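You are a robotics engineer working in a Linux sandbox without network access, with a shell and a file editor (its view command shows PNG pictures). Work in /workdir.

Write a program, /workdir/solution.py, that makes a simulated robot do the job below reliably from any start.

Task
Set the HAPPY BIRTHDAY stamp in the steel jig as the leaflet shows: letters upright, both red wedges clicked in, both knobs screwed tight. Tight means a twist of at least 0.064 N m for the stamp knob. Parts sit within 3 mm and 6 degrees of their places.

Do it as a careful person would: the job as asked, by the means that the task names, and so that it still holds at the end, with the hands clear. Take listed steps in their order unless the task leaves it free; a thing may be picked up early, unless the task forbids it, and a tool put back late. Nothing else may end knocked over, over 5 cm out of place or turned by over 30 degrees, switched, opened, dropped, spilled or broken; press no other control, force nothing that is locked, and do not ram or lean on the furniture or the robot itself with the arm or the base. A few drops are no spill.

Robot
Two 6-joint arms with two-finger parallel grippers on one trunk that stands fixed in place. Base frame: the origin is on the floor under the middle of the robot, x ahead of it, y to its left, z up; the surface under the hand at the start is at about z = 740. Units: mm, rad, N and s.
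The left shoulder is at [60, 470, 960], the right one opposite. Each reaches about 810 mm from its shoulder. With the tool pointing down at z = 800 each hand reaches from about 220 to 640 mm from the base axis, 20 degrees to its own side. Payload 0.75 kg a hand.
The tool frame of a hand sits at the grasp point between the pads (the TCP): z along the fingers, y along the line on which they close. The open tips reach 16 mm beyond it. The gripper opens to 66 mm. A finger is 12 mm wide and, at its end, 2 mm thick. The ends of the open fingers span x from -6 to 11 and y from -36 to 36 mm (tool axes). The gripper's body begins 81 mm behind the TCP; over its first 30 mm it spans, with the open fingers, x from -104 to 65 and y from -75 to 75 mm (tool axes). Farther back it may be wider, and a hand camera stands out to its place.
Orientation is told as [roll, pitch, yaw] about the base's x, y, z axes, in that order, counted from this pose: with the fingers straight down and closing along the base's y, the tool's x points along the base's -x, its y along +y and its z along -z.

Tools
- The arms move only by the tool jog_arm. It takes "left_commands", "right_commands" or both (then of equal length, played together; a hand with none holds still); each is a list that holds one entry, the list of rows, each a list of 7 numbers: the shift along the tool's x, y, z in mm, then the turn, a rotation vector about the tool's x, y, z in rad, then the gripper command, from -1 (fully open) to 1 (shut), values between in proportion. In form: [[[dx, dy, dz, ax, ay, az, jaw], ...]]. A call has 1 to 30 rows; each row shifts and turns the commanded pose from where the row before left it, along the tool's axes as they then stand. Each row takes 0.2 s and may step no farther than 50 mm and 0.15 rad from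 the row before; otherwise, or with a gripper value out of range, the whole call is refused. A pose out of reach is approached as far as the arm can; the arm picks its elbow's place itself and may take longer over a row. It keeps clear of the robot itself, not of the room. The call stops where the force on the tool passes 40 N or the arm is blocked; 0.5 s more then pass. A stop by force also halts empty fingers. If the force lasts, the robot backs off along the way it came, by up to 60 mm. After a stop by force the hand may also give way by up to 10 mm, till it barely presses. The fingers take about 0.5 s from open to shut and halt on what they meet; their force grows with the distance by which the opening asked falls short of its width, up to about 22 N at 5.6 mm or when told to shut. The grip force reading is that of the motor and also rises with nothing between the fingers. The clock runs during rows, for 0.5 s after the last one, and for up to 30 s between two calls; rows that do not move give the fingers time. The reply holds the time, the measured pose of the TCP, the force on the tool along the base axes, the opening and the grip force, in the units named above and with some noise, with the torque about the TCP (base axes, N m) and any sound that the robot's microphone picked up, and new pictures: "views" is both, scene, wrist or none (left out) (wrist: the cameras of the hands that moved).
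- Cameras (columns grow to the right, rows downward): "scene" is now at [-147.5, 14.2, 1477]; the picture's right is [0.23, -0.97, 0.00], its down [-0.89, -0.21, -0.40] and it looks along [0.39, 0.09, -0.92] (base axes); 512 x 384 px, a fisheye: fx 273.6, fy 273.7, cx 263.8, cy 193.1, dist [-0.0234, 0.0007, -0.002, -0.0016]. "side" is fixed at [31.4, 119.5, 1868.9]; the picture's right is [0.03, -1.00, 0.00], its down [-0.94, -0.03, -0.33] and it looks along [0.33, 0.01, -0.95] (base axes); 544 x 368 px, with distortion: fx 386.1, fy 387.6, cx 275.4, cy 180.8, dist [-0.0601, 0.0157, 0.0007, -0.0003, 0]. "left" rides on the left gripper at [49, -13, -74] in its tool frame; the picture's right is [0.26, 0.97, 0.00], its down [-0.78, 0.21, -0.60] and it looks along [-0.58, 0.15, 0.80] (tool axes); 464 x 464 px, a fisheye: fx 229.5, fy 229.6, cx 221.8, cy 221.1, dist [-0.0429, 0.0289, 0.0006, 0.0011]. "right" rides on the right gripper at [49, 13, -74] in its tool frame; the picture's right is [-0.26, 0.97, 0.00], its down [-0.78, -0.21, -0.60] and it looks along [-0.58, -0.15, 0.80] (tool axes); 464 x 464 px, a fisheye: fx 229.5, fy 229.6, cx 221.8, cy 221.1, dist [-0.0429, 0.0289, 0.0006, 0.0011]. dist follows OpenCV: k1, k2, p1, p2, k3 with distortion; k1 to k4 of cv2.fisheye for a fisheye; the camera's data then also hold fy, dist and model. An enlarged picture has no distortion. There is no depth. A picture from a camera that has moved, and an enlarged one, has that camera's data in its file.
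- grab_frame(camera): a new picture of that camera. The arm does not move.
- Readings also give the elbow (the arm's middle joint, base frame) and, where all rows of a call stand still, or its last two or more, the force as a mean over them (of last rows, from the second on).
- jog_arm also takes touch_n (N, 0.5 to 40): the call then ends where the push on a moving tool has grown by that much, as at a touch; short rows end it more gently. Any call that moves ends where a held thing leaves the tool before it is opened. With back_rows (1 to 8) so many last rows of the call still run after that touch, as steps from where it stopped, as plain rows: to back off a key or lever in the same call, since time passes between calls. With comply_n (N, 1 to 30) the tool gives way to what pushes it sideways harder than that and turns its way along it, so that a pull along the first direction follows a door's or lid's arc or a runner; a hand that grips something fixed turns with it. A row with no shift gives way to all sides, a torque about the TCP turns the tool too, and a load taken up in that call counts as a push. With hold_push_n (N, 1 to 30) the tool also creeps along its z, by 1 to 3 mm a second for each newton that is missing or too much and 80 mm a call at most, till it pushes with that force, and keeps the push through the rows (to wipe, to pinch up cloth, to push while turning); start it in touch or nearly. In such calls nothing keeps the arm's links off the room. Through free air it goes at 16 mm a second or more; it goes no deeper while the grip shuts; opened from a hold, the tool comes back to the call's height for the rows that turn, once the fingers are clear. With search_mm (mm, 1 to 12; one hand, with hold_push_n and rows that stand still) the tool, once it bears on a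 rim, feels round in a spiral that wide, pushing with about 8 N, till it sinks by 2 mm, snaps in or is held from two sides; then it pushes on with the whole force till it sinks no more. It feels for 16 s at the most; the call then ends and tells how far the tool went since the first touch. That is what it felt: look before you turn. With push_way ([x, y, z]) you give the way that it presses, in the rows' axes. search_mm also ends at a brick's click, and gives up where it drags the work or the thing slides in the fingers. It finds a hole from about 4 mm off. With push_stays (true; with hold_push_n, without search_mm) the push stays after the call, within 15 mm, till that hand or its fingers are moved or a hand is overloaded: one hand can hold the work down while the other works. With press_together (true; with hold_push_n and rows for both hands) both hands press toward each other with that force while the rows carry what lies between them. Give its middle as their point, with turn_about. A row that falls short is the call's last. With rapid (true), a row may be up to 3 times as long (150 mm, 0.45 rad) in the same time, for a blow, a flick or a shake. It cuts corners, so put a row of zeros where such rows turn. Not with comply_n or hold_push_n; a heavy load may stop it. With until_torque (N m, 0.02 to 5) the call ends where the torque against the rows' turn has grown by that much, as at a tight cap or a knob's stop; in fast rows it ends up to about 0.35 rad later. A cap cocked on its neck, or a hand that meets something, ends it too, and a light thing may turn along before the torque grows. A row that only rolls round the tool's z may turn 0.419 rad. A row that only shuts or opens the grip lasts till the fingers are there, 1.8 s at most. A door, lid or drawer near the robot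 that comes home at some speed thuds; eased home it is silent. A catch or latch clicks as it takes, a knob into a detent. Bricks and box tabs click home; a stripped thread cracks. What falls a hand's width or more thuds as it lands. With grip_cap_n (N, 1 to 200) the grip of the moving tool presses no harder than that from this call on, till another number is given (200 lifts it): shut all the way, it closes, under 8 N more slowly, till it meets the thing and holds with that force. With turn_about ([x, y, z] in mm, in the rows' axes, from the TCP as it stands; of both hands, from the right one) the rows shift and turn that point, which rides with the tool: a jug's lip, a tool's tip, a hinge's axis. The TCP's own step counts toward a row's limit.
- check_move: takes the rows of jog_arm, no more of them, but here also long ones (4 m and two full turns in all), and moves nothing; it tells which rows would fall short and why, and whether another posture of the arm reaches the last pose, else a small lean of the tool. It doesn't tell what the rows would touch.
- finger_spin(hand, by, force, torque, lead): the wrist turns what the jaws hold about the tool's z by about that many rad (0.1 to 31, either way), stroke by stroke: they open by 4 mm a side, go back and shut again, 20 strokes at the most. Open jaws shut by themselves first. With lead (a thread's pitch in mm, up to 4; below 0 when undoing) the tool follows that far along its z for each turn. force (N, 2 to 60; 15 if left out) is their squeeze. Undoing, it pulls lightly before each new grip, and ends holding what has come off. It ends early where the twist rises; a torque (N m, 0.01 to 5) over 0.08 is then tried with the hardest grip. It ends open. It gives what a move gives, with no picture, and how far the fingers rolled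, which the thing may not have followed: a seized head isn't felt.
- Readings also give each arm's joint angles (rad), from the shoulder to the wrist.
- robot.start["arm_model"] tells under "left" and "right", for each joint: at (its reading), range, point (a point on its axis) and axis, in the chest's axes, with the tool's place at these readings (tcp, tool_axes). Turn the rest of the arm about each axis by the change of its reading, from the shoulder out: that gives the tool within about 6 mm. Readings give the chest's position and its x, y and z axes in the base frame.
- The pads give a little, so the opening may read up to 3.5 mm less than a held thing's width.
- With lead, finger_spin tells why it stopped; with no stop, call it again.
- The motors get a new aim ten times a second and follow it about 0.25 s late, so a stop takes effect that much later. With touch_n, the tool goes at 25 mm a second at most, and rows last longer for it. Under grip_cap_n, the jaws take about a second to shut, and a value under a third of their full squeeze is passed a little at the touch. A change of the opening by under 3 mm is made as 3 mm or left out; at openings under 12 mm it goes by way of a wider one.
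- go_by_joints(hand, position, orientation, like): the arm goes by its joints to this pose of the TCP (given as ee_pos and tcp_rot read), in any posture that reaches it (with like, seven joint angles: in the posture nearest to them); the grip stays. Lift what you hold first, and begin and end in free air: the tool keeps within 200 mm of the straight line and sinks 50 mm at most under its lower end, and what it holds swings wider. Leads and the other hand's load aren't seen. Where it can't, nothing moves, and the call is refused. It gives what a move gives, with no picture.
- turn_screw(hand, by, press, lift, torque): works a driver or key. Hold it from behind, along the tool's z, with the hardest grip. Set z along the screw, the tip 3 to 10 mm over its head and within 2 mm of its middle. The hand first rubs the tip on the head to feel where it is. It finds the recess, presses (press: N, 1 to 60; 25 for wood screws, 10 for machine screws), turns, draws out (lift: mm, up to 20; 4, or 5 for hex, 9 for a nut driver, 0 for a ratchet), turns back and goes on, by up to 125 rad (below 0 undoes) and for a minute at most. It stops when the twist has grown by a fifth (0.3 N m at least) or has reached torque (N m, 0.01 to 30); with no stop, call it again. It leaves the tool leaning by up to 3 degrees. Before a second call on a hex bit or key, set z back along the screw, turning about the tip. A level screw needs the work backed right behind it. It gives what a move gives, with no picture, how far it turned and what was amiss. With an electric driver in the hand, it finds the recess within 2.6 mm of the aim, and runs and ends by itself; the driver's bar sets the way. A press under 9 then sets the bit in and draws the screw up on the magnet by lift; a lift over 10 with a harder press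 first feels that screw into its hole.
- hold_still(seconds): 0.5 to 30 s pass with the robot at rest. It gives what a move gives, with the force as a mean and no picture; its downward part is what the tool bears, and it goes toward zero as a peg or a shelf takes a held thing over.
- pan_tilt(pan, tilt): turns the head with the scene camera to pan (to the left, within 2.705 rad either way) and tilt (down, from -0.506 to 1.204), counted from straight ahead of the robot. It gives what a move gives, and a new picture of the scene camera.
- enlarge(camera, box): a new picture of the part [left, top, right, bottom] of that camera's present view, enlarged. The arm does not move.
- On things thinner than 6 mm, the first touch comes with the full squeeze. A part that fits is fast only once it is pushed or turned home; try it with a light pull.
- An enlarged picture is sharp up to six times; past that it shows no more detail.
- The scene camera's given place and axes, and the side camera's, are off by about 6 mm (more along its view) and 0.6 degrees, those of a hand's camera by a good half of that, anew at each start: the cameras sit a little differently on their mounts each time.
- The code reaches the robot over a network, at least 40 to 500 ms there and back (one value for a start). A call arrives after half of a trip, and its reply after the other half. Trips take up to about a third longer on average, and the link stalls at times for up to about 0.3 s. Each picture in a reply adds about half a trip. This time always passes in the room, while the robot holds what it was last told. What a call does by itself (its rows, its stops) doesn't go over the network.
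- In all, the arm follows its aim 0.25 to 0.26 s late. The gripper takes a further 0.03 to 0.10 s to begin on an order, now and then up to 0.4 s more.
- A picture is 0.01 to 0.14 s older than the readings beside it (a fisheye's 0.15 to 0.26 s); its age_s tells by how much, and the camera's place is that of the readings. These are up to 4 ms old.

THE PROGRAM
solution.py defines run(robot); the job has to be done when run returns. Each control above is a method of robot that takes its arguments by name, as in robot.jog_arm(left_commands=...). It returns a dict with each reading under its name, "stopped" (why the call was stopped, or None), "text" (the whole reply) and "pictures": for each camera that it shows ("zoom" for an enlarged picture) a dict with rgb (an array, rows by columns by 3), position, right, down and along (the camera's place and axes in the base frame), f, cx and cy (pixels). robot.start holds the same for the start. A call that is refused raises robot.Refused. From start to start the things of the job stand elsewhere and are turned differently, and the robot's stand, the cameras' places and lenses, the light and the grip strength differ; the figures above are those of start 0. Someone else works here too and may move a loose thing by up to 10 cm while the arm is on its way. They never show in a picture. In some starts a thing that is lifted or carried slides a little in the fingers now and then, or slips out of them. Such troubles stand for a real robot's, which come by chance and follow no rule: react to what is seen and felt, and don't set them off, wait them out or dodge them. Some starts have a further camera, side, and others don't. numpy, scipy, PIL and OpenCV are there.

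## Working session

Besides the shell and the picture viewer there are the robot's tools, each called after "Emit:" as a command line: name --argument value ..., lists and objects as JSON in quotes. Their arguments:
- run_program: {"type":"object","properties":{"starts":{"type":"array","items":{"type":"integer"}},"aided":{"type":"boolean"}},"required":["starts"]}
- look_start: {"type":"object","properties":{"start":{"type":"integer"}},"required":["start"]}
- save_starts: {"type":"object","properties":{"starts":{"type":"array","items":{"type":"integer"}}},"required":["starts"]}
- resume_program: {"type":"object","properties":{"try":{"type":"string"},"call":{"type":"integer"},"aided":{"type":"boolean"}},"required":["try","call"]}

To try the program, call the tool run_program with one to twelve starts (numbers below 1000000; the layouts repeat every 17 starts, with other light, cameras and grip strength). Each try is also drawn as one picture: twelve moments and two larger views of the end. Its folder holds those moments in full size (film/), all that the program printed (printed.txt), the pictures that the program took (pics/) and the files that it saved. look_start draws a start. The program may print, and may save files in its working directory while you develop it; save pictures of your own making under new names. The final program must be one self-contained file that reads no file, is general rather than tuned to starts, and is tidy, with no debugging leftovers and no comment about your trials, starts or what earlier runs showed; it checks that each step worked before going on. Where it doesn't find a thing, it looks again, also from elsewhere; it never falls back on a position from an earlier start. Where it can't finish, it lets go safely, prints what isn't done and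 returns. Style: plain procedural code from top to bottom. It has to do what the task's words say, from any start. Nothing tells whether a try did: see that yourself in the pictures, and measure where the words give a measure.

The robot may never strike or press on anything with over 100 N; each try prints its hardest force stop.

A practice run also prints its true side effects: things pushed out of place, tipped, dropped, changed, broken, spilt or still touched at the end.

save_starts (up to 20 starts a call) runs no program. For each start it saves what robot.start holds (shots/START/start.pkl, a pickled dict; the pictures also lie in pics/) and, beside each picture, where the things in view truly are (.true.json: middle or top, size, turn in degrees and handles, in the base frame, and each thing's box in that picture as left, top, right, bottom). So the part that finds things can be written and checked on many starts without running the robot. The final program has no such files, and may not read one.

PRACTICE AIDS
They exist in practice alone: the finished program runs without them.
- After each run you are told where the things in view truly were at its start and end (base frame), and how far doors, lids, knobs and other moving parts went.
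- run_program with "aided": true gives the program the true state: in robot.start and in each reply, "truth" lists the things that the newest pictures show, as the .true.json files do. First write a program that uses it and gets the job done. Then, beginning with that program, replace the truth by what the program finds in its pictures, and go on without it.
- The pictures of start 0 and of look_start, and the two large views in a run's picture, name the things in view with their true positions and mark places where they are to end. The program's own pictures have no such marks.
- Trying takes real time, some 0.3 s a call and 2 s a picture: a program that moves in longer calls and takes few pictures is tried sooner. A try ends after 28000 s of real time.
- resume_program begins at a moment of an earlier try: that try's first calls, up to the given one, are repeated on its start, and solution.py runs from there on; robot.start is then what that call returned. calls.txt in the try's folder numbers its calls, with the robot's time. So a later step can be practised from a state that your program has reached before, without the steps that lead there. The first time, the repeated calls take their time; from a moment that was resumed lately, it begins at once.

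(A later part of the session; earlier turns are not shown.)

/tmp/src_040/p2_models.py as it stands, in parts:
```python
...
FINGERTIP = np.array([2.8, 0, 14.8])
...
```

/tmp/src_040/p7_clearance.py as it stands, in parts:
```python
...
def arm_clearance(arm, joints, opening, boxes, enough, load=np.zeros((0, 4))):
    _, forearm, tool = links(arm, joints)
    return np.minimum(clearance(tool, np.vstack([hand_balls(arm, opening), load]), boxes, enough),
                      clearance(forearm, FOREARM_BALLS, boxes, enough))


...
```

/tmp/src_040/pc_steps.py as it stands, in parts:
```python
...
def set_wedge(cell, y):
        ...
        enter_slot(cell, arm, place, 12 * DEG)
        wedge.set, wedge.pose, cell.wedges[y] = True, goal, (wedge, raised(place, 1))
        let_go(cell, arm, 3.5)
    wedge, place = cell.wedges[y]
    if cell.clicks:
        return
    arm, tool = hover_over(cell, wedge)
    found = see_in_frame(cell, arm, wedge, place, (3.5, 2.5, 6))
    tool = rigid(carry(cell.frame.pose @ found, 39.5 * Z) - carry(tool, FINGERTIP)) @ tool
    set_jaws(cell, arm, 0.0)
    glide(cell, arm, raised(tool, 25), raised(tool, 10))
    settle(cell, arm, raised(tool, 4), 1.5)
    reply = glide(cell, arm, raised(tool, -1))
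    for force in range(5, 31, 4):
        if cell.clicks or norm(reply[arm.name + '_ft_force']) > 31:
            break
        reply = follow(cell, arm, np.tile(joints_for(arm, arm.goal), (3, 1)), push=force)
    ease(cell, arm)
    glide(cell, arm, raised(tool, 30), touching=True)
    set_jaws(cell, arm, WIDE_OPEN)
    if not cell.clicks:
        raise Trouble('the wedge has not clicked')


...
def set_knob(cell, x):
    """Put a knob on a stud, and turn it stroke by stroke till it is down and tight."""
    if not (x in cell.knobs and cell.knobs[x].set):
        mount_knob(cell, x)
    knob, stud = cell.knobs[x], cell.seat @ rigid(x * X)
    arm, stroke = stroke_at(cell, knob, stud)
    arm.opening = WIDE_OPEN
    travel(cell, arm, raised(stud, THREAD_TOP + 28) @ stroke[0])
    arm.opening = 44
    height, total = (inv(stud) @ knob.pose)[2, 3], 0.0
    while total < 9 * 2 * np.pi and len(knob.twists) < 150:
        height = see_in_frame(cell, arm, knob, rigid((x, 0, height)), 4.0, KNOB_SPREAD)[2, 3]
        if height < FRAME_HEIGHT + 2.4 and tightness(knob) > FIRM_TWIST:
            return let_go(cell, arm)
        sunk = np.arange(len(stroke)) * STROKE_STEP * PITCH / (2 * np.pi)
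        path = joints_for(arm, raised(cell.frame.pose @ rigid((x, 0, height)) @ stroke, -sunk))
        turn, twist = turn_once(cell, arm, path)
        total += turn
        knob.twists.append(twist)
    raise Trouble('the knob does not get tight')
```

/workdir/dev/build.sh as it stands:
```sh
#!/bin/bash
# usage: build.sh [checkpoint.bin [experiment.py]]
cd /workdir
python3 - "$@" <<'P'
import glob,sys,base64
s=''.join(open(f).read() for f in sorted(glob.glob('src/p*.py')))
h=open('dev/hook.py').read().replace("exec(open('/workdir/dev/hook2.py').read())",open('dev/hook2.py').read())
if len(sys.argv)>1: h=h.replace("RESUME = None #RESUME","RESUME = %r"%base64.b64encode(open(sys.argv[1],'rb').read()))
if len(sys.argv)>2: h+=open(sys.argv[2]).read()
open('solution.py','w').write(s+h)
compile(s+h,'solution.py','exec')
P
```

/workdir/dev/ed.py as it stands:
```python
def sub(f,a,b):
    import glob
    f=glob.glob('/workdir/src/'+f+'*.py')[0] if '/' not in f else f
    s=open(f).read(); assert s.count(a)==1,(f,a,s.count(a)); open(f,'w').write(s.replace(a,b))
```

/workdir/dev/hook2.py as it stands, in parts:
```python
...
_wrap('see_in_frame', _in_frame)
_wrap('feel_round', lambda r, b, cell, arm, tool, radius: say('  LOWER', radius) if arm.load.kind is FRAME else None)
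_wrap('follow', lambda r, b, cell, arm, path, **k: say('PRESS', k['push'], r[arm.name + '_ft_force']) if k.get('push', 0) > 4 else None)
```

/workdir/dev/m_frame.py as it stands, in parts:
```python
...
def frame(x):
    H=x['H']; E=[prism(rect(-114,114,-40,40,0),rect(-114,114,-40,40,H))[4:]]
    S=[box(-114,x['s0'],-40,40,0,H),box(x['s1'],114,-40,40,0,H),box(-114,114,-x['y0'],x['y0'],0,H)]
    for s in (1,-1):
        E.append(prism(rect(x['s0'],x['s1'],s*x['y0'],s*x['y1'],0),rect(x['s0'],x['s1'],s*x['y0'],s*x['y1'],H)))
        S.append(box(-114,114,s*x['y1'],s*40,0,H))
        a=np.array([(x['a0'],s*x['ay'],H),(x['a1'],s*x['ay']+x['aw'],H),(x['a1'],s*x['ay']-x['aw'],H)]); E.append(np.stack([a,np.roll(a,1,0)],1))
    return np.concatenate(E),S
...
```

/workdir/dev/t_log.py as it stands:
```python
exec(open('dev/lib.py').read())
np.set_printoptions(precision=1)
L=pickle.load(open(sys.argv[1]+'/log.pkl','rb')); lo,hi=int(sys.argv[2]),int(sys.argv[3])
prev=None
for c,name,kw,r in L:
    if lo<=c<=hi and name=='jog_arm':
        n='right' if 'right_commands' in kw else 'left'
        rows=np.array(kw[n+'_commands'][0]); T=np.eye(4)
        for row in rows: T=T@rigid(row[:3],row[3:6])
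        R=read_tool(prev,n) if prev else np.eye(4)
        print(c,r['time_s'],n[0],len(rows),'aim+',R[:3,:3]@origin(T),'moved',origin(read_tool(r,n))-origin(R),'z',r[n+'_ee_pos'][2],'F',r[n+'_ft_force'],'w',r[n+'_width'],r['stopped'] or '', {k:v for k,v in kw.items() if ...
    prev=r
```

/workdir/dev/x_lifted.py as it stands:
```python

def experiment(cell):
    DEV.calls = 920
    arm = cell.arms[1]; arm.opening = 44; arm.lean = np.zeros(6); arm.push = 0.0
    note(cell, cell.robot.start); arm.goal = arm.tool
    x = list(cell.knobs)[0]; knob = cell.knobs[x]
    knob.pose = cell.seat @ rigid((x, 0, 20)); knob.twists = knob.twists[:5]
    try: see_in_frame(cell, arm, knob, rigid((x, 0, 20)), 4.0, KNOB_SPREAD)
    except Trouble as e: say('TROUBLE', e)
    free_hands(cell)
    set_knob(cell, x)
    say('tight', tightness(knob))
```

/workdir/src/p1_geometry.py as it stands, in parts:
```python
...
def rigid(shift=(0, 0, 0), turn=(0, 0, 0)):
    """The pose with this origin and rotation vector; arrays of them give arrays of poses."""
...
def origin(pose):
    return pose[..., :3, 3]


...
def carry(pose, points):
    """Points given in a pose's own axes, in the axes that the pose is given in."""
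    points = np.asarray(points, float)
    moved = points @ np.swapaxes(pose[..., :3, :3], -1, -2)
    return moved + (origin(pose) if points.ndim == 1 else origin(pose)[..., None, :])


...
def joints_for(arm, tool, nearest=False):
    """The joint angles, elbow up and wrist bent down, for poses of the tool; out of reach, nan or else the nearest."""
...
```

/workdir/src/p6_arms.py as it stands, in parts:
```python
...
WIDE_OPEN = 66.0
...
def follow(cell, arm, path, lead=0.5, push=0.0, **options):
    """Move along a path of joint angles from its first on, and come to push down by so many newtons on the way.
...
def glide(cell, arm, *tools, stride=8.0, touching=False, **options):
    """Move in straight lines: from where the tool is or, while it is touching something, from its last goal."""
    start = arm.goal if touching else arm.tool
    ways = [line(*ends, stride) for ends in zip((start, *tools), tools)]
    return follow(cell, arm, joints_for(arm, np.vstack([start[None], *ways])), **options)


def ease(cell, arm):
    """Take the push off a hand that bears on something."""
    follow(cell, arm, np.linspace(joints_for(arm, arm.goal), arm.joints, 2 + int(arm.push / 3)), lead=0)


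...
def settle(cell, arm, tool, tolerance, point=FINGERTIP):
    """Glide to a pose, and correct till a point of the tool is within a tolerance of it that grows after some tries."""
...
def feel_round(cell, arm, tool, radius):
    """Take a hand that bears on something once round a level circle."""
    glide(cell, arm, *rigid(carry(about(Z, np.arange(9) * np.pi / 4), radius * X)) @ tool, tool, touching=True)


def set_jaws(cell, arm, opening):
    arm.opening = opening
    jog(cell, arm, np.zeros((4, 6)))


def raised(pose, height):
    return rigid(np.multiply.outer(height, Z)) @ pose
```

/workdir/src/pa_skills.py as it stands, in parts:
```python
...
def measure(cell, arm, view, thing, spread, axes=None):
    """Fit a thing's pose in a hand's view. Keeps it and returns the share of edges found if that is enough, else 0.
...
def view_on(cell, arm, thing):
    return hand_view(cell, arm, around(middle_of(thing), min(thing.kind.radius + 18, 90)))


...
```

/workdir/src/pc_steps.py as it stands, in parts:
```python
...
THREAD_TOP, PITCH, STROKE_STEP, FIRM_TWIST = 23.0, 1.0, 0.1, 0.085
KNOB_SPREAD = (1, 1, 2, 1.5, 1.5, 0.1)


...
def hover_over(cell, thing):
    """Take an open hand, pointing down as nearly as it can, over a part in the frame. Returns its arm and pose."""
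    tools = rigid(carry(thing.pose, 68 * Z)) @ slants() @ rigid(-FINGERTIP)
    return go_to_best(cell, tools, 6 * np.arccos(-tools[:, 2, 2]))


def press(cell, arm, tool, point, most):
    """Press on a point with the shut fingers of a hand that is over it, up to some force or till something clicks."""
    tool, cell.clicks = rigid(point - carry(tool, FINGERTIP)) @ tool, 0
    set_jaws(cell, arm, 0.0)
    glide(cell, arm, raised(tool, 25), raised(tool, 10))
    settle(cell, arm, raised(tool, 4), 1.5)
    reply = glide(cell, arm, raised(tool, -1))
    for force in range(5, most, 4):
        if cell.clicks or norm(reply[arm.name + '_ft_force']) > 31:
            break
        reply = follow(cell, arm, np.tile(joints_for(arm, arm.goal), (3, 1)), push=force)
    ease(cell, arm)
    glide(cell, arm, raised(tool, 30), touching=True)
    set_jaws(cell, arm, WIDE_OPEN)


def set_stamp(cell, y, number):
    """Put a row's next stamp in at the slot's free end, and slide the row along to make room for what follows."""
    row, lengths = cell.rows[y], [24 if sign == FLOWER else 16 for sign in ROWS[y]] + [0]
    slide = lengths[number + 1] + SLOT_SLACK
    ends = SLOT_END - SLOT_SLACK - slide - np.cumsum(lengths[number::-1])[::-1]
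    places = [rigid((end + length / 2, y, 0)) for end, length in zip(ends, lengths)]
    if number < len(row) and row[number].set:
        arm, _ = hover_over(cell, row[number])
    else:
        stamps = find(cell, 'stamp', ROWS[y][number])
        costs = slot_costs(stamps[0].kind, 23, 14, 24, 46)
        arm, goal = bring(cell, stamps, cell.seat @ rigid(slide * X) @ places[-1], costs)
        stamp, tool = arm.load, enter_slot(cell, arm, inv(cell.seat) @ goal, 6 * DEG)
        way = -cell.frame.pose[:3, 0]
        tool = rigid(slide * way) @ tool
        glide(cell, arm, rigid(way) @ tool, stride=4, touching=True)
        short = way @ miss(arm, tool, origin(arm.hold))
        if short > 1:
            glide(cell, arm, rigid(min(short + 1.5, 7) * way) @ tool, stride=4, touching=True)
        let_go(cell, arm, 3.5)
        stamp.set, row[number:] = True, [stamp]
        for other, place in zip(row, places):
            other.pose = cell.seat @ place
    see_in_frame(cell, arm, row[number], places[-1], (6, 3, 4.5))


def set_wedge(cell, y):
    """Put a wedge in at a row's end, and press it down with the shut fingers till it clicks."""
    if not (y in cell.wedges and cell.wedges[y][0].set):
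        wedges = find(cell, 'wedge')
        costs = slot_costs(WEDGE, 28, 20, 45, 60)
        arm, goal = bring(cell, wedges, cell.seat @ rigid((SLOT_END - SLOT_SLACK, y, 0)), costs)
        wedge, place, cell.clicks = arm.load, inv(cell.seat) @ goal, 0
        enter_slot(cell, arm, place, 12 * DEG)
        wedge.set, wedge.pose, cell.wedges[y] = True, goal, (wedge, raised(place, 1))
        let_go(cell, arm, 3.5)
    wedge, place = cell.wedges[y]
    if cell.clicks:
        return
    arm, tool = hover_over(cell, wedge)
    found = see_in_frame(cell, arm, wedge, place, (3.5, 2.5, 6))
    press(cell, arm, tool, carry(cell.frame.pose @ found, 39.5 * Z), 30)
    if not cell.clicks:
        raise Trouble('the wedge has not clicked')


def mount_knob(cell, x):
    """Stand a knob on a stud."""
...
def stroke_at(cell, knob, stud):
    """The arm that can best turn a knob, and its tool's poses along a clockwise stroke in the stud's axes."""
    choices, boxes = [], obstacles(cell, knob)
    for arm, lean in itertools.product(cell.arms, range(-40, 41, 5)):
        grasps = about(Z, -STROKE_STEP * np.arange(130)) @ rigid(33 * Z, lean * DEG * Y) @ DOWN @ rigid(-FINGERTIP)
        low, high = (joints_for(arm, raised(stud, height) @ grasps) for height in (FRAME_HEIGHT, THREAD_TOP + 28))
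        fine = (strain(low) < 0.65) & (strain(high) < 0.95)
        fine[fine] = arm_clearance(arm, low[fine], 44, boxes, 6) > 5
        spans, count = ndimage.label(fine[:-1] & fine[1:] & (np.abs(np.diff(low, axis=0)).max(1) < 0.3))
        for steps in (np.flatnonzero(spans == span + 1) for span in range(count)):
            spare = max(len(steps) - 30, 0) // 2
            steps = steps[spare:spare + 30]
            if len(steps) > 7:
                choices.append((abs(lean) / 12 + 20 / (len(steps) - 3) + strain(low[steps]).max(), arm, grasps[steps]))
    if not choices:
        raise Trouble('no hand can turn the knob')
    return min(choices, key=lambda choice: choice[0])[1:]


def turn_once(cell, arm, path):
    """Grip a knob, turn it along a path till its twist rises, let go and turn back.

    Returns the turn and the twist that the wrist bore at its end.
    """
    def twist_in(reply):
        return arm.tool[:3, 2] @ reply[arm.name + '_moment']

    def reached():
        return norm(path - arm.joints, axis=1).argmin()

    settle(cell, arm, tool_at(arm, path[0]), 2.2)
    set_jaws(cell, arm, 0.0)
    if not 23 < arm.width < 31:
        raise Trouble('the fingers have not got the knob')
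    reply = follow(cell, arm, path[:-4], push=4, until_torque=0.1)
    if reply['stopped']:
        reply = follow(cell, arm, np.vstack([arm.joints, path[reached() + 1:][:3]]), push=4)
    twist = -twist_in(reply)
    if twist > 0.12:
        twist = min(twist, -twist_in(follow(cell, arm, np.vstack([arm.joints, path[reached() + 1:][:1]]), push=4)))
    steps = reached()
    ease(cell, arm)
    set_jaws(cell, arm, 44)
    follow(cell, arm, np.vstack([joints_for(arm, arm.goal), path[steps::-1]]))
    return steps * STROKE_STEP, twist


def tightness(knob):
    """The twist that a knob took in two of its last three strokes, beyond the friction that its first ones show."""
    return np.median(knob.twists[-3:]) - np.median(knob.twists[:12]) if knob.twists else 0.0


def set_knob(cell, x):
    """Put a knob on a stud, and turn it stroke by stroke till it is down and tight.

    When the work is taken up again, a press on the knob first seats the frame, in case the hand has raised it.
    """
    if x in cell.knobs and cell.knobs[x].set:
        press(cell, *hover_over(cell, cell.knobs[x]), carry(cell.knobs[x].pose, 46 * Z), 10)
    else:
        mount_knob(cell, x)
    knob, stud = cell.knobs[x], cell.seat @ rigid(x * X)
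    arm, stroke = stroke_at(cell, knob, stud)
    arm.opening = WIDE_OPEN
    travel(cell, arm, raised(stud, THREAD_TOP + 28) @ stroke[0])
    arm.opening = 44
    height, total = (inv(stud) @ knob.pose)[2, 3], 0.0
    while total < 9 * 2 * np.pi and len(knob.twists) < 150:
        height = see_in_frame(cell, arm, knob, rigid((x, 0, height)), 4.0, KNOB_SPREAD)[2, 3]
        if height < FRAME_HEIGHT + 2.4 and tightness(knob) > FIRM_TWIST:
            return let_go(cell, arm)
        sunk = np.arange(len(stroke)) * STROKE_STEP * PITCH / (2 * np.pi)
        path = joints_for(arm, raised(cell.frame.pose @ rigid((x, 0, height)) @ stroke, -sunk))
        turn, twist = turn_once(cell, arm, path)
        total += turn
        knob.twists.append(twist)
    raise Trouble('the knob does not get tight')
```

View /workdir/runs/041_start195/film.png

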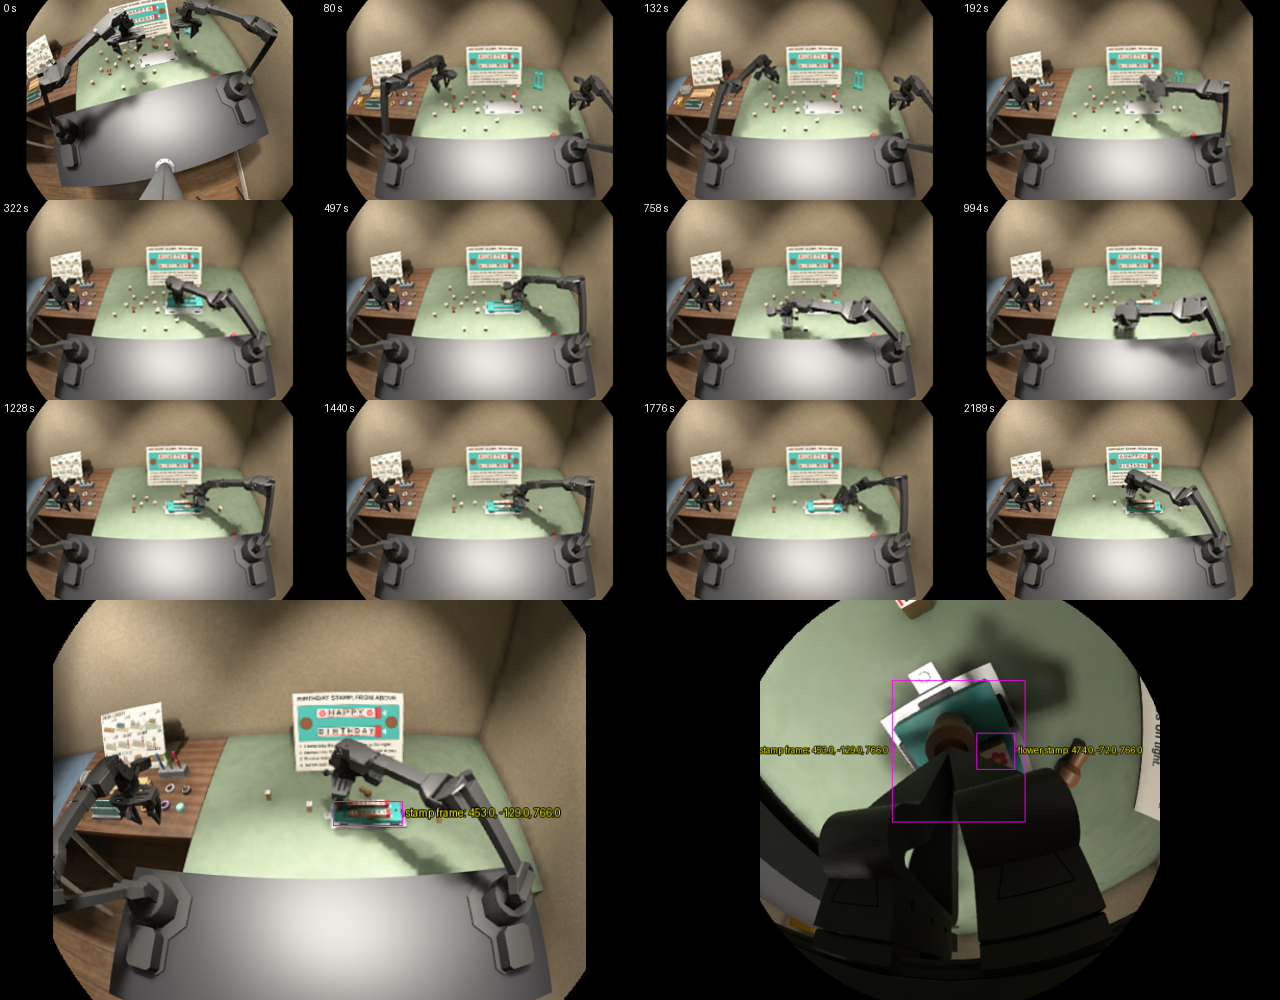

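```bash
cd /workdir && cat > /tmp/e2.py <<'EOF'
exec(open('dev/ed.py').read())
s=open('src/pc_steps.py').read()
i=s.index('def press(cell'); j=s.index('def set_stamp(cell')
open('src/pc_steps.py','w').write(s[:i]+s[j:])
sub('pc', '''    press(cell, arm, tool, carry(cell.frame.pose @ found, 39.5 * Z), 30)
''', '''    tool = rigid(carry(cell.frame.pose @ found, 39.5 * Z) - carry(tool, FINGERTIP)) @ tool
    set_jaws(cell, arm, 0.0)
    glide(cell, arm, raised(tool, 25), raised(tool, 10))
    settle(cell, arm, raised(tool, 4), 1.5)
    reply = glide(cell, arm, raised(tool, -1))
    for force in range(5, 31, 4):
        if cell.clicks or norm(reply[arm.name + '_ft_force']) > 31:
            break
        reply = follow(cell, arm, np.tile(joints_for(arm, arm.goal), (3, 1)), push=force)
    ease(cell, arm)
    glide(cell, arm, raised(tool, 30), touching=True)
    set_jaws(cell, arm, WIDE_OPEN)
''')
sub('pc', '''    """Put a knob on a stud, and turn it stroke by stroke till it is down and tight.

    When the work is taken up again, a press on the knob first seats the frame, in case the hand has raised it.
    """
    if x in cell.knobs and cell.knobs[x].set:
        press(cell, *hover_over(cell, cell.knobs[x]), carry(cell.knobs[x].pose, 46 * Z), 10)
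    else:
        mount_knob(cell, x)
''', '''    """Put a knob on a stud, and turn it stroke by stroke till it is down and tight."""
    resumed = x in cell.knobs and cell.knobs[x].set
    if not resumed:
        mount_knob(cell, x)
''')
sub('pc', '''    arm.opening = 44
    height, total = (inv(stud) @ knob.pose)[2, 3], 0.0
''', '''    arm.opening = AROUND_KNOB
    height, total = (inv(stud) @ knob.pose)[2, 3], 0.0
    if resumed:
        reseat_frame(cell, arm, raised(stud, height) @ stroke[0])
''')
sub('pc', '''def tightness(knob):''', '''def reseat_frame(cell, arm, tool):
    """Grip a knob and take it round with a push. That brings the frame down if it hangs on one of the jig's stops."""
    settle(cell, arm, raised(tool, 4), 2.2)
    set_jaws(cell, arm, 0.0)
    feel_round(cell, arm, raised(tool, -5), 2.0)
    ease(cell, arm)
    set_jaws(cell, arm, AROUND_KNOB)


def tightness(knob):''')
sub('pc', "    set_jaws(cell, arm, 44)\n", "    set_jaws(cell, arm, AROUND_KNOB)\n")
sub('pc', "arm_clearance(arm, low[fine], 44, boxes, 6)", "arm_clearance(arm, low[fine], AROUND_KNOB, boxes, 6)")
sub('pc', "KNOB_SPREAD = (1, 1, 2, 1.5, 1.5, 0.1)\n", "AROUND_KNOB, KNOB_SPREAD = 44.0, (1, 1, 2, 1.5, 1.5, 0.1)\n")
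EOF
python3 /tmp/e2.py && sed -i "s/if arm.load.kind is FRAME else None/if arm.load and arm.load.kind is FRAME else None/" dev/hook2.py && dev/build.sh runs/040_start195/ck1045_22.bin dev/x_lifted.py
```

```text
(no output)
```

Emit:
resume_program --try "040_start195" --call 920

```text
start 195: the program ran to its end; ended at 2174 s after 15 calls; force stops 0; side effects: none; picture: runs/042_start195/film.png
truly, at the start (base frame, mm): stamp frame middle [738.0, -458.0, 754.0], turned -19.0 degrees; flower stamp middle [412.0, 47.0, 758.0], turned -71.0 degrees; letter h stamp middle [424.0, -336.0, 758.0], turned 29.0 degrees; letter a stamp middle [632.0, -257.0, 758.0], turned 14.0 degrees; letter p stamp middle [380.0, 331.0, 758.0], turned 19.0 degrees; letter p stamp middle [625.0, 263.0, 758.0], turned -1.0 degrees; letter y stamp middle [465.0, 157.0, 758.0], turned -93.0 degrees; flower stamp middle [524.0, -206.0, 758.0], turned -26.0 degrees; letter b stamp middle [564.0, 4.0, 758.0], turned 90.0 degrees; letter i stamp middle [280.0, -7.0, 758.0], turned 146.0 degrees; letter r stamp middle [565.0, 80.0, 758.0], turned 179.0 degrees; letter t stamp middle [461.0, 262.0, 758.0], turned -137.0 degrees; letter h stamp middle [630.0, -138.0, 758.0], turned -9.0 degrees; letter d stamp middle [519.0, 125.0, 758.0], turned -30.0 degrees; letter a stamp middle [337.0, -78.0, 758.0], turned 13.0 degrees; letter y stamp middle [279.0, 124.0, 758.0], turned -83.0 degrees
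truly, at the end (base frame, mm): stamp frame middle [453.0, -127.0, 766.0], turned -90.0 degrees; letter h stamp middle [474.0, -89.0, 766.0], turned -90.0 degrees; letter a stamp middle [431.0, -160.0, 766.0], turned -91.0 degrees; letter p stamp middle [474.0, -121.0, 766.0], turned -91.0 degrees; letter p stamp middle [474.0, -137.0, 766.0], turned -91.0 degrees; letter y stamp middle [431.0, -176.0, 766.0], turned -91.0 degrees; flower stamp middle [474.0, -69.0, 766.0], turned 90.0 degrees; letter b stamp middle [432.0, -64.0, 766.0], turned -90.0 degrees; letter i stamp middle [432.0, -80.0, 766.0], turned -90.0 degrees; letter r stamp middle [432.0, -96.0, 766.0], turned -90.0 degrees; letter t stamp middle [432.0, -112.0, 766.0], turned -90.0 degrees; letter h stamp middle [432.0, -128.0, 766.0], turned -90.0 degrees; letter d stamp middle [431.0, -144.0, 766.0], turned -91.0 degrees; letter a stamp middle [474.0, -105.0, 766.0], turned -90.0 degrees; letter y stamp middle [473.0, -153.0, 766.0], turned -91.0 degrees; stamp knob middle [551.0, -131.0, 753.0], turned 103.0 degrees
Traceback (most recent call last):
  File "solution.py", line 2210, in run
    _run(_Spy(robot))
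    ~~~~^^^^^^^^^^^^^
  File "solution.py", line 2061, in run
    while steps and attempt(cell, *steps[0]):
                    ~~~~~~~^^^^^^^^^^^^^^^^^
  File "solution.py", line 2152, in attempt
    experiment(cell); raise SystemError('experiment over')
    ~~~~~~~~~~^^^^^^
  File "solution.py", line 2228, in experiment
    set_knob(cell, x)
    ~~~~~~~~^^^^^^^^^
  File "solution.py", line 2000, in set_knob
    height = see_in_frame(cell, arm, knob, rigid((x, 0, height)), 4.0, KNOB_SPREAD)[2, 3]
             ~~~~~~~~~~~~^^^^^^^^^^^^^^^^^^^^^^^^^^^^^^^^^^^^^^^^^^^^^^^^^^^^^^^^^^
  File "solution.py", line 2098, in g
    r = f(*a, **k)
  File "solution.py", line 1782, in see_in_frame
    see_frame(cell, arm, view)
    ~~~~~~~~~^^^^^^^^^^^^^^^^^
  File "solution.py", line 1769, in see_frame
    raise Trouble('the frame is not seen in the jig')
<run_path>.Trouble: the frame is not seen in the jig
```

```bash
cd /workdir && cat > /tmp/e3.py <<'EOF'
exec(open('dev/ed.py').read())
s=open('src/pc_steps.py').read()
i=s.index('def reseat_frame(cell'); j=s.index('def tightness(')
open('src/pc_steps.py','w').write(s[:i]+'''def reseat_frame(cell, arm, knob, tool):
    """Grip a knob and take it round its proper place, in case the frame hangs on one of the jig's stops."""
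    proper = origin(knob.pose)
    measure(cell, arm, view_on(cell, arm, knob), knob, (3, 3, 4, 1, 1, 0.1))
    settle(cell, arm, rigid(origin(knob.pose) - proper) @ tool, 2.2)
    set_jaws(cell, arm, 0.0)
    feel_round(cell, arm, raised(tool, -2), 3.0)
    ease(cell, arm)
    set_jaws(cell, arm, AROUND_KNOB)


'''+s[j:])
sub('pc', "reseat_frame(cell, arm, raised(stud, height) @ stroke[0])", "reseat_frame(cell, arm, knob, raised(stud, height) @ stroke[0])")
EOF
python3 /tmp/e3.py && dev/build.sh runs/040_start195/ck1045_22.bin dev/x_lifted.py
```

```text
(no output)
```

Emit:
resume_program --try "040_start195" --call 920

```text
start 195: the program ran to its end; ended at 2405 s after 95 calls; force stops 0; side effects: none; picture: runs/043_start195/film.png
truly, at the start (base frame, mm): stamp frame middle [738.0, -458.0, 754.0], turned -19.0 degrees; flower stamp middle [412.0, 47.0, 758.0], turned -71.0 degrees; letter h stamp middle [424.0, -336.0, 758.0], turned 29.0 degrees; letter a stamp middle [632.0, -257.0, 758.0], turned 14.0 degrees; letter p stamp middle [380.0, 331.0, 758.0], turned 19.0 degrees; letter p stamp middle [625.0, 263.0, 758.0], turned -1.0 degrees; letter y stamp middle [465.0, 157.0, 758.0], turned -93.0 degrees; flower stamp middle [524.0, -206.0, 758.0], turned -26.0 degrees; letter b stamp middle [564.0, 4.0, 758.0], turned 90.0 degrees; letter i stamp middle [280.0, -7.0, 758.0], turned 146.0 degrees; letter r stamp middle [565.0, 80.0, 758.0], turned 179.0 degrees; letter t stamp middle [461.0, 262.0, 758.0], turned -137.0 degrees; letter h stamp middle [630.0, -138.0, 758.0], turned -9.0 degrees; letter d stamp middle [519.0, 125.0, 758.0], turned -30.0 degrees; letter a stamp middle [337.0, -78.0, 758.0], turned 13.0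 degrees; letter y stamp middle [279.0, 124.0, 758.0], turned -83.0 degrees
truly, at the end (base frame, mm): stamp frame middle [452.0, -133.0, 762.0], turned -90.0 degrees; flower stamp middle [473.0, -178.0, 766.0], turned -90.0 degrees; letter h stamp middle [473.0, -94.0, 766.0], turned -90.0 degrees; letter a stamp middle [431.0, -167.0, 766.0], turned -90.0 degrees; letter p stamp middle [473.0, -126.0, 766.0], turned -90.0 degrees; letter p stamp middle [473.0, -142.0, 766.0], turned -90.0 degrees; letter y stamp middle [431.0, -183.0, 766.0], turned -90.0 degrees; flower stamp middle [473.0, -74.0, 766.0], turned 90.0 degrees; letter b stamp middle [431.0, -71.0, 766.0], turned -90.0 degrees; letter i stamp middle [431.0, -87.0, 766.0], turned -90.0 degrees; letter r stamp middle [431.0, -103.0, 766.0], turned -90.0 degrees; letter t stamp middle [431.0, -119.0, 766.0], turned -90.0 degrees; letter h stamp middle [431.0, -135.0, 766.0], turned -90.0 degrees; letter d stamp middle [431.0, -151.0, 766.0], turned -90.0 degrees; letter a stamp middle [473.0, -110.0, 766.0], turned -90.0 degrees; letter y stamp middle [473.0, -158.0, 766.0], turned -90.0 degrees
Traceback (most recent call last):
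  File "solution.py", line 2212, in run
    _run(_Spy(robot))
    ~~~~^^^^^^^^^^^^^
  File "solution.py", line 2063, in run
    while steps and attempt(cell, *steps[0]):
                    ~~~~~~~^^^^^^^^^^^^^^^^^
  File "solution.py", line 2154, in attempt
    experiment(cell); raise SystemError('experiment over')
                      ^^^^^^^^^^^^^^^^^^^^^^^^^^^^^^^^^^^^
SystemError: experiment over
```

```bash
cd /workdir && grep -v "IN FRAME" runs/043_start195/say.txt | cut -c1-130 | head -50; python3 dev/t_log.py runs/043_start195 0 960 | cut -c1-150
```

```text
[921 0s]   fit r frame share 0.36 [-0.22 -0.01 -2.62] [-0.15 -0.04 -0.71] z 5.3 w 44.4
[921 0s] TROUBLE the frame is not seen in the jig
[925 2156s] STROKE right 30 0.0
[927 2159s]   fit r knob share 0.99 [0.16 2.41 7.22] [ 1.93 -0.1   0.01] z 35.2 w 66.0
[934 2172s]   fit r frame share 0.98 [-1.89 -0.41 -0.04] [ 0.02 -0.   -0.07] z 7.9 w 44.4
[934 2172s]   fit r knob share 0.95 [-0.27 -0.1  -0.25] [ 0.12 -0.07  0.  ] z 27.7 w 44.4
[934 2172s]   height 19.75 turned 0.0 twist 0.00
[941 2196s]   fit r frame share 0.79 [-1.78  0.1   0.02] [ 0.03 -0.07  0.13] z 7.9 w 44.2
[941 2196s]   fit r knob share 0.92 [-0.29 -0.06 -0.51] [ 0.05 -0.05 -0.  ] z 27.2 w 44.2
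[941 2196s]   height 19.24 turned 2.5 twist 0.04
[948 2216s]   fit r frame share 0.98 [-1.35  0.08  0.11] [-0.01  0.08  0.09] z 8.0 w 44.4
[948 2216s]   fit r knob share 0.90 [-0.21 -0.13 -0.17] [ 0.2  -0.09  0.  ] z 27.1 w 44.4
[948 2216s]   height 19.07 turned 5.0 twist 0.04
[956 2242s]   fit r frame share 1.00 [-1.87  0.35 -0.03] [ 0.03 -0.02 -0.06] z 7.9 w 44.4
[956 2242s]   fit r knob share 0.93 [-0.31 -0.1  -0.63] [ 0.14 -0.05  0.  ] z 26.4 w 44.4
[956 2242s]   height 18.45 turned 7.5 twist 0.03
[963 2265s]   fit r frame share 0.98 [-1.53 -0.15  0.05] [ 0.02 -0.06  0.17] z 8.0 w 44.2
[963 2265s]   fit r knob share 0.90 [-0.27 -0.07 -0.37] [ 0.09 -0.02 -0.  ] z 26.1 w 44.2
[963 2265s]   height 18.08 turned 10.0 twist 0.06
[970 2288s]   fit r frame share 1.00 [-1.19  0.6  -0.05] [-0.04  0.08  0.2 ] z 7.9 w 44.4
[970 2288s]   fit r knob share 0.89 [-0.16 -0.1  -0.19] [ 0.17 -0.04  0.  ] z 25.7 w 44.4
[970 2288s]   height 17.89 turned 12.5 twist 0.03
[977 2311s]   fit r frame share 0.96 [-1.53 -0.15 -0.13] [ 0.01 -0.04  0.1 ] z 7.8 w 44.2
[977 2311s]   fit r knob share 0.94 [-0.27 -0.09 -0.58] [ 0.07 -0.05  0.  ] z 25.1 w 44.2
[977 2311s]   height 17.30 turned 15.0 twist 0.08
[985 2336s]   fit r frame share 0.81 [-1.54 -0.13  0.  ] [ 0.01 -0.05  0.19] z 7.9 w 44.4
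[985 2336s]   fit r knob share 0.90 [-0.26 -0.02 -0.35] [ 0.07 -0.03 -0.  ] z 24.9 w 44.4
[985 2336s]   height 16.95 turned 17.5 twist 0.06
[992 2358s]   fit r frame share 1.00 [-1.07  0.57  0.01] [ 0.02 -0.07 -0.02] z 7.9 w 44.4
[992 2358s]   fit r knob share 0.92 [-0.26 -0.08 -0.35] [ 0.05 -0.12 -0.  ] z 24.6 w 44.4
[992 2358s]   height 16.60 turned 20.0 twist 0.05
[1002 2383s]   fit r frame share 0.98 [-1.86 -0.56  0.1 ] [ 0.02  0.02 -0.04] z 8.0 w 44.4
[1002 2383s]   fit r knob share 0.88 [-0.32 -0.12 -0.54] [ 0.16 -0.1   0.  ] z 24.1 w 44.4
[1002 2383s]   height 16.06 turned 22.6 twist 0.39
[1005 2388s] REPLY jog_arm {'until_torque': 0.1} stopped in row 3 (right hand): the torque grew by the amount asked; the commanded
[1011 2398s]   fit r frame share 1.00 [-1.51 -0.17 -0.09] [-0.    0.04 -0.17] z 7.8 w 44.2
[1011 2398s]   fit r knob share 0.88 [-0.26 -0.11  0.08] [ 0.17 -0.09  0.  ] z 24.0 w 44.2
[1011 2398s]   height 16.14 turned 23.1 twist 0.18
[1015 2405s] tight 0.12394990457426766
[1015 2405s] end; real 94 s
922 2150.8 r 3 aim+ [-0.1  0.5  0.3] moved [451.9 -36.1 819.6] z 819.6 F [0.7, 0.5, -3.9] w 44.4  
923 2152.4 r 4 aim+ [0. 0. 0.] moved [0.  0.2 0.5] z 820.1 F [1.8, 1.1, -3.2] w 44.4  
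924 2154.4 r 6 aim+ [ 1.8  2.1 39.2] moved [ 0.1  0.4 30.7] z 850.8 F [-0.2, -0.8, -5.7] w 44.4  
925 2156.4 r 4 aim+ [0. 0. 0.] moved [0.6 0.2 3. ] z 853.8 F [8.2, 8.1, -4.1] w 66.0  
926 2159.1 r 9 aim+ [ -4.8  -6.2 -32.8] moved [-3.7 -1.3 -8. ] z 845.8 F [-8.8, -9.4, 1.1] w 66.0  
928 2161.4 r 5 aim+ [  2.8   4.4 -23.6] moved [  4.1   2.9 -25. ] z 820.8 F [-8.1, -9.9, 1.5] w 44.0  
929 2162.9 r 3 aim+ [ 0.1  2.8 24.3] moved [-0.5 -0.4  1. ] z 821.8 F [16.7, 17.7, -2.7] w 44.0  
930 2164.7 r 4 aim+ [0. 0. 0.] moved [-0.7 -0.3  0.1] z 821.9 F [3.0, 2.5, -0.1] w 26.4  
931 2168.1 r 13 aim+ [-0.2 -3.3 -9.2] moved [-1.8 -2.4 -7.7] z 814.2 F [16.0, 17.4, 0.0] w 26.4  
932 2169.5 r 3 aim+ [ -2.   -2.6 -10.1] moved [-0.2 -0.1 -0.1] z 814.1 F [15.7, 18.5, 2.4] w 26.4  
933 2171.5 r 4 aim+ [0. 0. 0.] moved [-0.2  0.   1. ] z 815.1 F [-10.1, -12.4, -1.6] w 44.4  
935 2173.4 r 3 aim+ [ -1.5  -2.5 -11.2] moved [-0.2  0.4 -1.3] z 813.8 F [-15.6, -16.9, 0.1] w 44.4  
936 2175.3 r 4 aim+ [0. 0. 0.] moved [0.2 0.1 0.1] z 813.9 F [11.6, 13.0, 8.7] w 26.4  
937 2185.4 r 27 aim+ [ 4.8 -2.7  2.6] moved [ 5.9 -2.9 -0.6] z 813.3 F [3.7, 4.2, 2.2] w 26.4  {'until_torque': 0.1}
938 2187.0 r 4 aim+ [2.8 3.2 7. ] moved [1.4 1.4 7.4] z 820.7 F [-11.1, -12.7, -1.5] w 26.4  
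939 2189.1 r 4 aim+ [0. 0. 0.] moved [-0.8 -0.2 -0.8] z 819.9 F [-4.0, -3.7, 0.2] w 44.2  
940 2195.5 r 28 aim+ [-5.6  4.8 12.7] moved [-7.2  3.  -6.2] z 813.7 F [16.1, 17.6, -2.8] w 44.2  
942 2197.5 r 3 aim+ [ 2.5 -3.5  0.7] moved [ 0.4 -2.1  1.5] z 815.2 F [17.6, 19.4, -2.7] w 44.2  
943 2199.3 r 4 aim+ [0. 0. 0.] moved [0.4 0.  2.4] z 817.6 F [-6.0, -6.1, 0.5] w 26.4  
944 2205.9 r 27 aim+ [  0.9  -6.9 -19.6] moved [ 5.1 -1.9 -2.6] z 815.0 F [-11.9, -11.6, 0.0] w 26.4  {'until_torque': 0.1}
945 2207.5 r 4 aim+ [1.7 3.4 9.2] moved [0.4 0.3 3.2] z 818.2 F [6.8, 8.5, 0.1] w 26.4  
946 2209.7 r 4 aim+ [0. 0. 0.] moved [-0.7 -0.2 -1.8] z 816.4 F [-9.1, -9.1, -1.1] w 44.4  
947 2216.3 r 28 aim+ [-5.2  5.1 10.6] moved [-4.2  2.7  2.7] z 819.1 F [3.4, 4.2, -4.2] w 44.4  
949 2218.3 r 3 aim+ [ -5.1  -5.9 -30.2] moved [-1.8 -1.5 -9.5] z 809.6 F [3.4, 3.5, 3.1] w 44.4  
950 2219.7 r 3 aim+ [ 6.1  4.3 30.2] moved [1.5 1.3 5.6] z 815.2 F [15.4, 16.7, -2.8] w 44.4  
951 2221.4 r 4 aim+ [0. 0. 0.] moved [ 0.1 -0.1  0.4] z 815.6 F [12.7, 14.1, 0.4] w 26.2  
952 2231.2 r 27 aim+ [  1.3  -7.1 -19.7] moved [ 4.8 -2.6 -0.8] z 814.8 F [-9.4, -8.4, -0.4] w 26.4  {'until_torque': 0.1}
953 2232.8 r 4 aim+ [1.9 2.6 9.1] moved [0.3 0.4 1.1] z 815.9 F [-12.3, -13.5, 0.8] w 26.4  
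954 2235.1 r 4 aim+ [0. 0. 0.] moved [0.7 0.9 4. ] z 819.9 F [-6.4, -7.4, 0.1] w 44.4  
955 2241.5 r 28 aim+ [-4.4  4.8 10.7] moved [-4.8  1.5 -4.4] z 815.5 F [14.6, 15.4, -2.9] w 44.4  
957 2243.4 r 3 aim+ [-1.3 -0.4 -1.7] moved [-1.5 -1.1 -1.8] z 813.7 F [18.1, 18.9, -2.5] w 44.4  
958 2245.3 r 4 aim+ [0. 0. 0.] moved [0.4 0.4 1. ] z 814.7 F [2.3, 2.2, -0.4] w 26.4  
959 2254.7 r 27 aim+ [  2.4  -8.3 -19.6] moved [ 4.3 -2.2 -1.3] z 813.4 F [-7.6, -6.9, 1.4] w 26.4  {'until_torque': 0.1}
960 2256.3 r 4 aim+ [1.3 2.7 8.4] moved [-0.2  0.1  0.8] z 814.2 F [10.4, 12.9, 0.7] w 26.4  
```

```bash
cd /workdir && cat > /tmp/e4.py <<'EOF'
exec(open('dev/ed.py').read())
sub('pc', '''    steps = reached()
    ease(cell, arm)
    set_jaws(cell, arm, AROUND_KNOB)
''', '''    steps = reached()
    set_jaws(cell, arm, AROUND_KNOB)
''')
sub('pc', '''    feel_round(cell, arm, raised(tool, -2), 3.0)
    ease(cell, arm)
''', '''    feel_round(cell, arm, raised(tool, -2), 3.0)
''')
EOF
python3 /tmp/e4.py && dev/build.sh runs/040_start195/ck1045_22.bin dev/x_lifted.py
```

```text
(no output)
```

Emit:
resume_program --try "040_start195" --call 920

```text
start 195: the program ran to its end; ended at 2397 s after 86 calls; force stops 0; side effects: none; picture: runs/044_start195/film.png
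truly, at the start (base frame, mm): stamp frame middle [738.0, -458.0, 754.0], turned -19.0 degrees; flower stamp middle [412.0, 47.0, 758.0], turned -71.0 degrees; letter h stamp middle [424.0, -336.0, 758.0], turned 29.0 degrees; letter a stamp middle [632.0, -257.0, 758.0], turned 14.0 degrees; letter p stamp middle [380.0, 331.0, 758.0], turned 19.0 degrees; letter p stamp middle [625.0, 263.0, 758.0], turned -1.0 degrees; letter y stamp middle [465.0, 157.0, 758.0], turned -93.0 degrees; flower stamp middle [524.0, -206.0, 758.0], turned -26.0 degrees; letter b stamp middle [564.0, 4.0, 758.0], turned 90.0 degrees; letter i stamp middle [280.0, -7.0, 758.0], turned 146.0 degrees; letter r stamp middle [565.0, 80.0, 758.0], turned 179.0 degrees; letter t stamp middle [461.0, 262.0, 758.0], turned -137.0 degrees; letter h stamp middle [630.0, -138.0, 758.0], turned -9.0 degrees; letter d stamp middle [519.0, 125.0, 758.0], turned -30.0 degrees; letter a stamp middle [337.0, -78.0, 758.0], turned 13.0 degrees; letter y stamp middle [279.0, 124.0, 758.0], turned -83.0 degrees
truly, at the end (base frame, mm): stamp frame middle [452.0, -133.0, 762.0], turned -90.0 degrees; flower stamp middle [473.0, -178.0, 766.0], turned -90.0 degrees; letter h stamp middle [473.0, -94.0, 766.0], turned -90.0 degrees; letter a stamp middle [431.0, -166.0, 766.0], turned -90.0 degrees; letter p stamp middle [473.0, -126.0, 766.0], turned -90.0 degrees; letter p stamp middle [473.0, -142.0, 766.0], turned -90.0 degrees; letter y stamp middle [431.0, -182.0, 766.0], turned -90.0 degrees; flower stamp middle [473.0, -74.0, 766.0], turned 90.0 degrees; letter b stamp middle [431.0, -70.0, 766.0], turned -90.0 degrees; letter i stamp middle [431.0, -86.0, 766.0], turned -90.0 degrees; letter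 r stamp middle [431.0, -102.0, 766.0], turned -90.0 degrees; letter t stamp middle [431.0, -118.0, 766.0], turned -90.0 degrees; letter h stamp middle [431.0, -134.0, 766.0], turned -90.0 degrees; letter d stamp middle [431.0, -150.0, 766.0], turned -90.0 degrees; letter a stamp middle [473.0, -110.0, 766.0], turned -90.0 degrees; letter y stamp middle [473.0, -158.0, 766.0], turned -90.0 degrees
Traceback (most recent call last):
  File "solution.py", line 2210, in run
    _run(_Spy(robot))
    ~~~~^^^^^^^^^^^^^
  File "solution.py", line 2061, in run
    while steps and attempt(cell, *steps[0]):
                    ~~~~~~~^^^^^^^^^^^^^^^^^
  File "solution.py", line 2152, in attempt
    experiment(cell); raise SystemError('experiment over')
                      ^^^^^^^^^^^^^^^^^^^^^^^^^^^^^^^^^^^^
SystemError: experiment over
```

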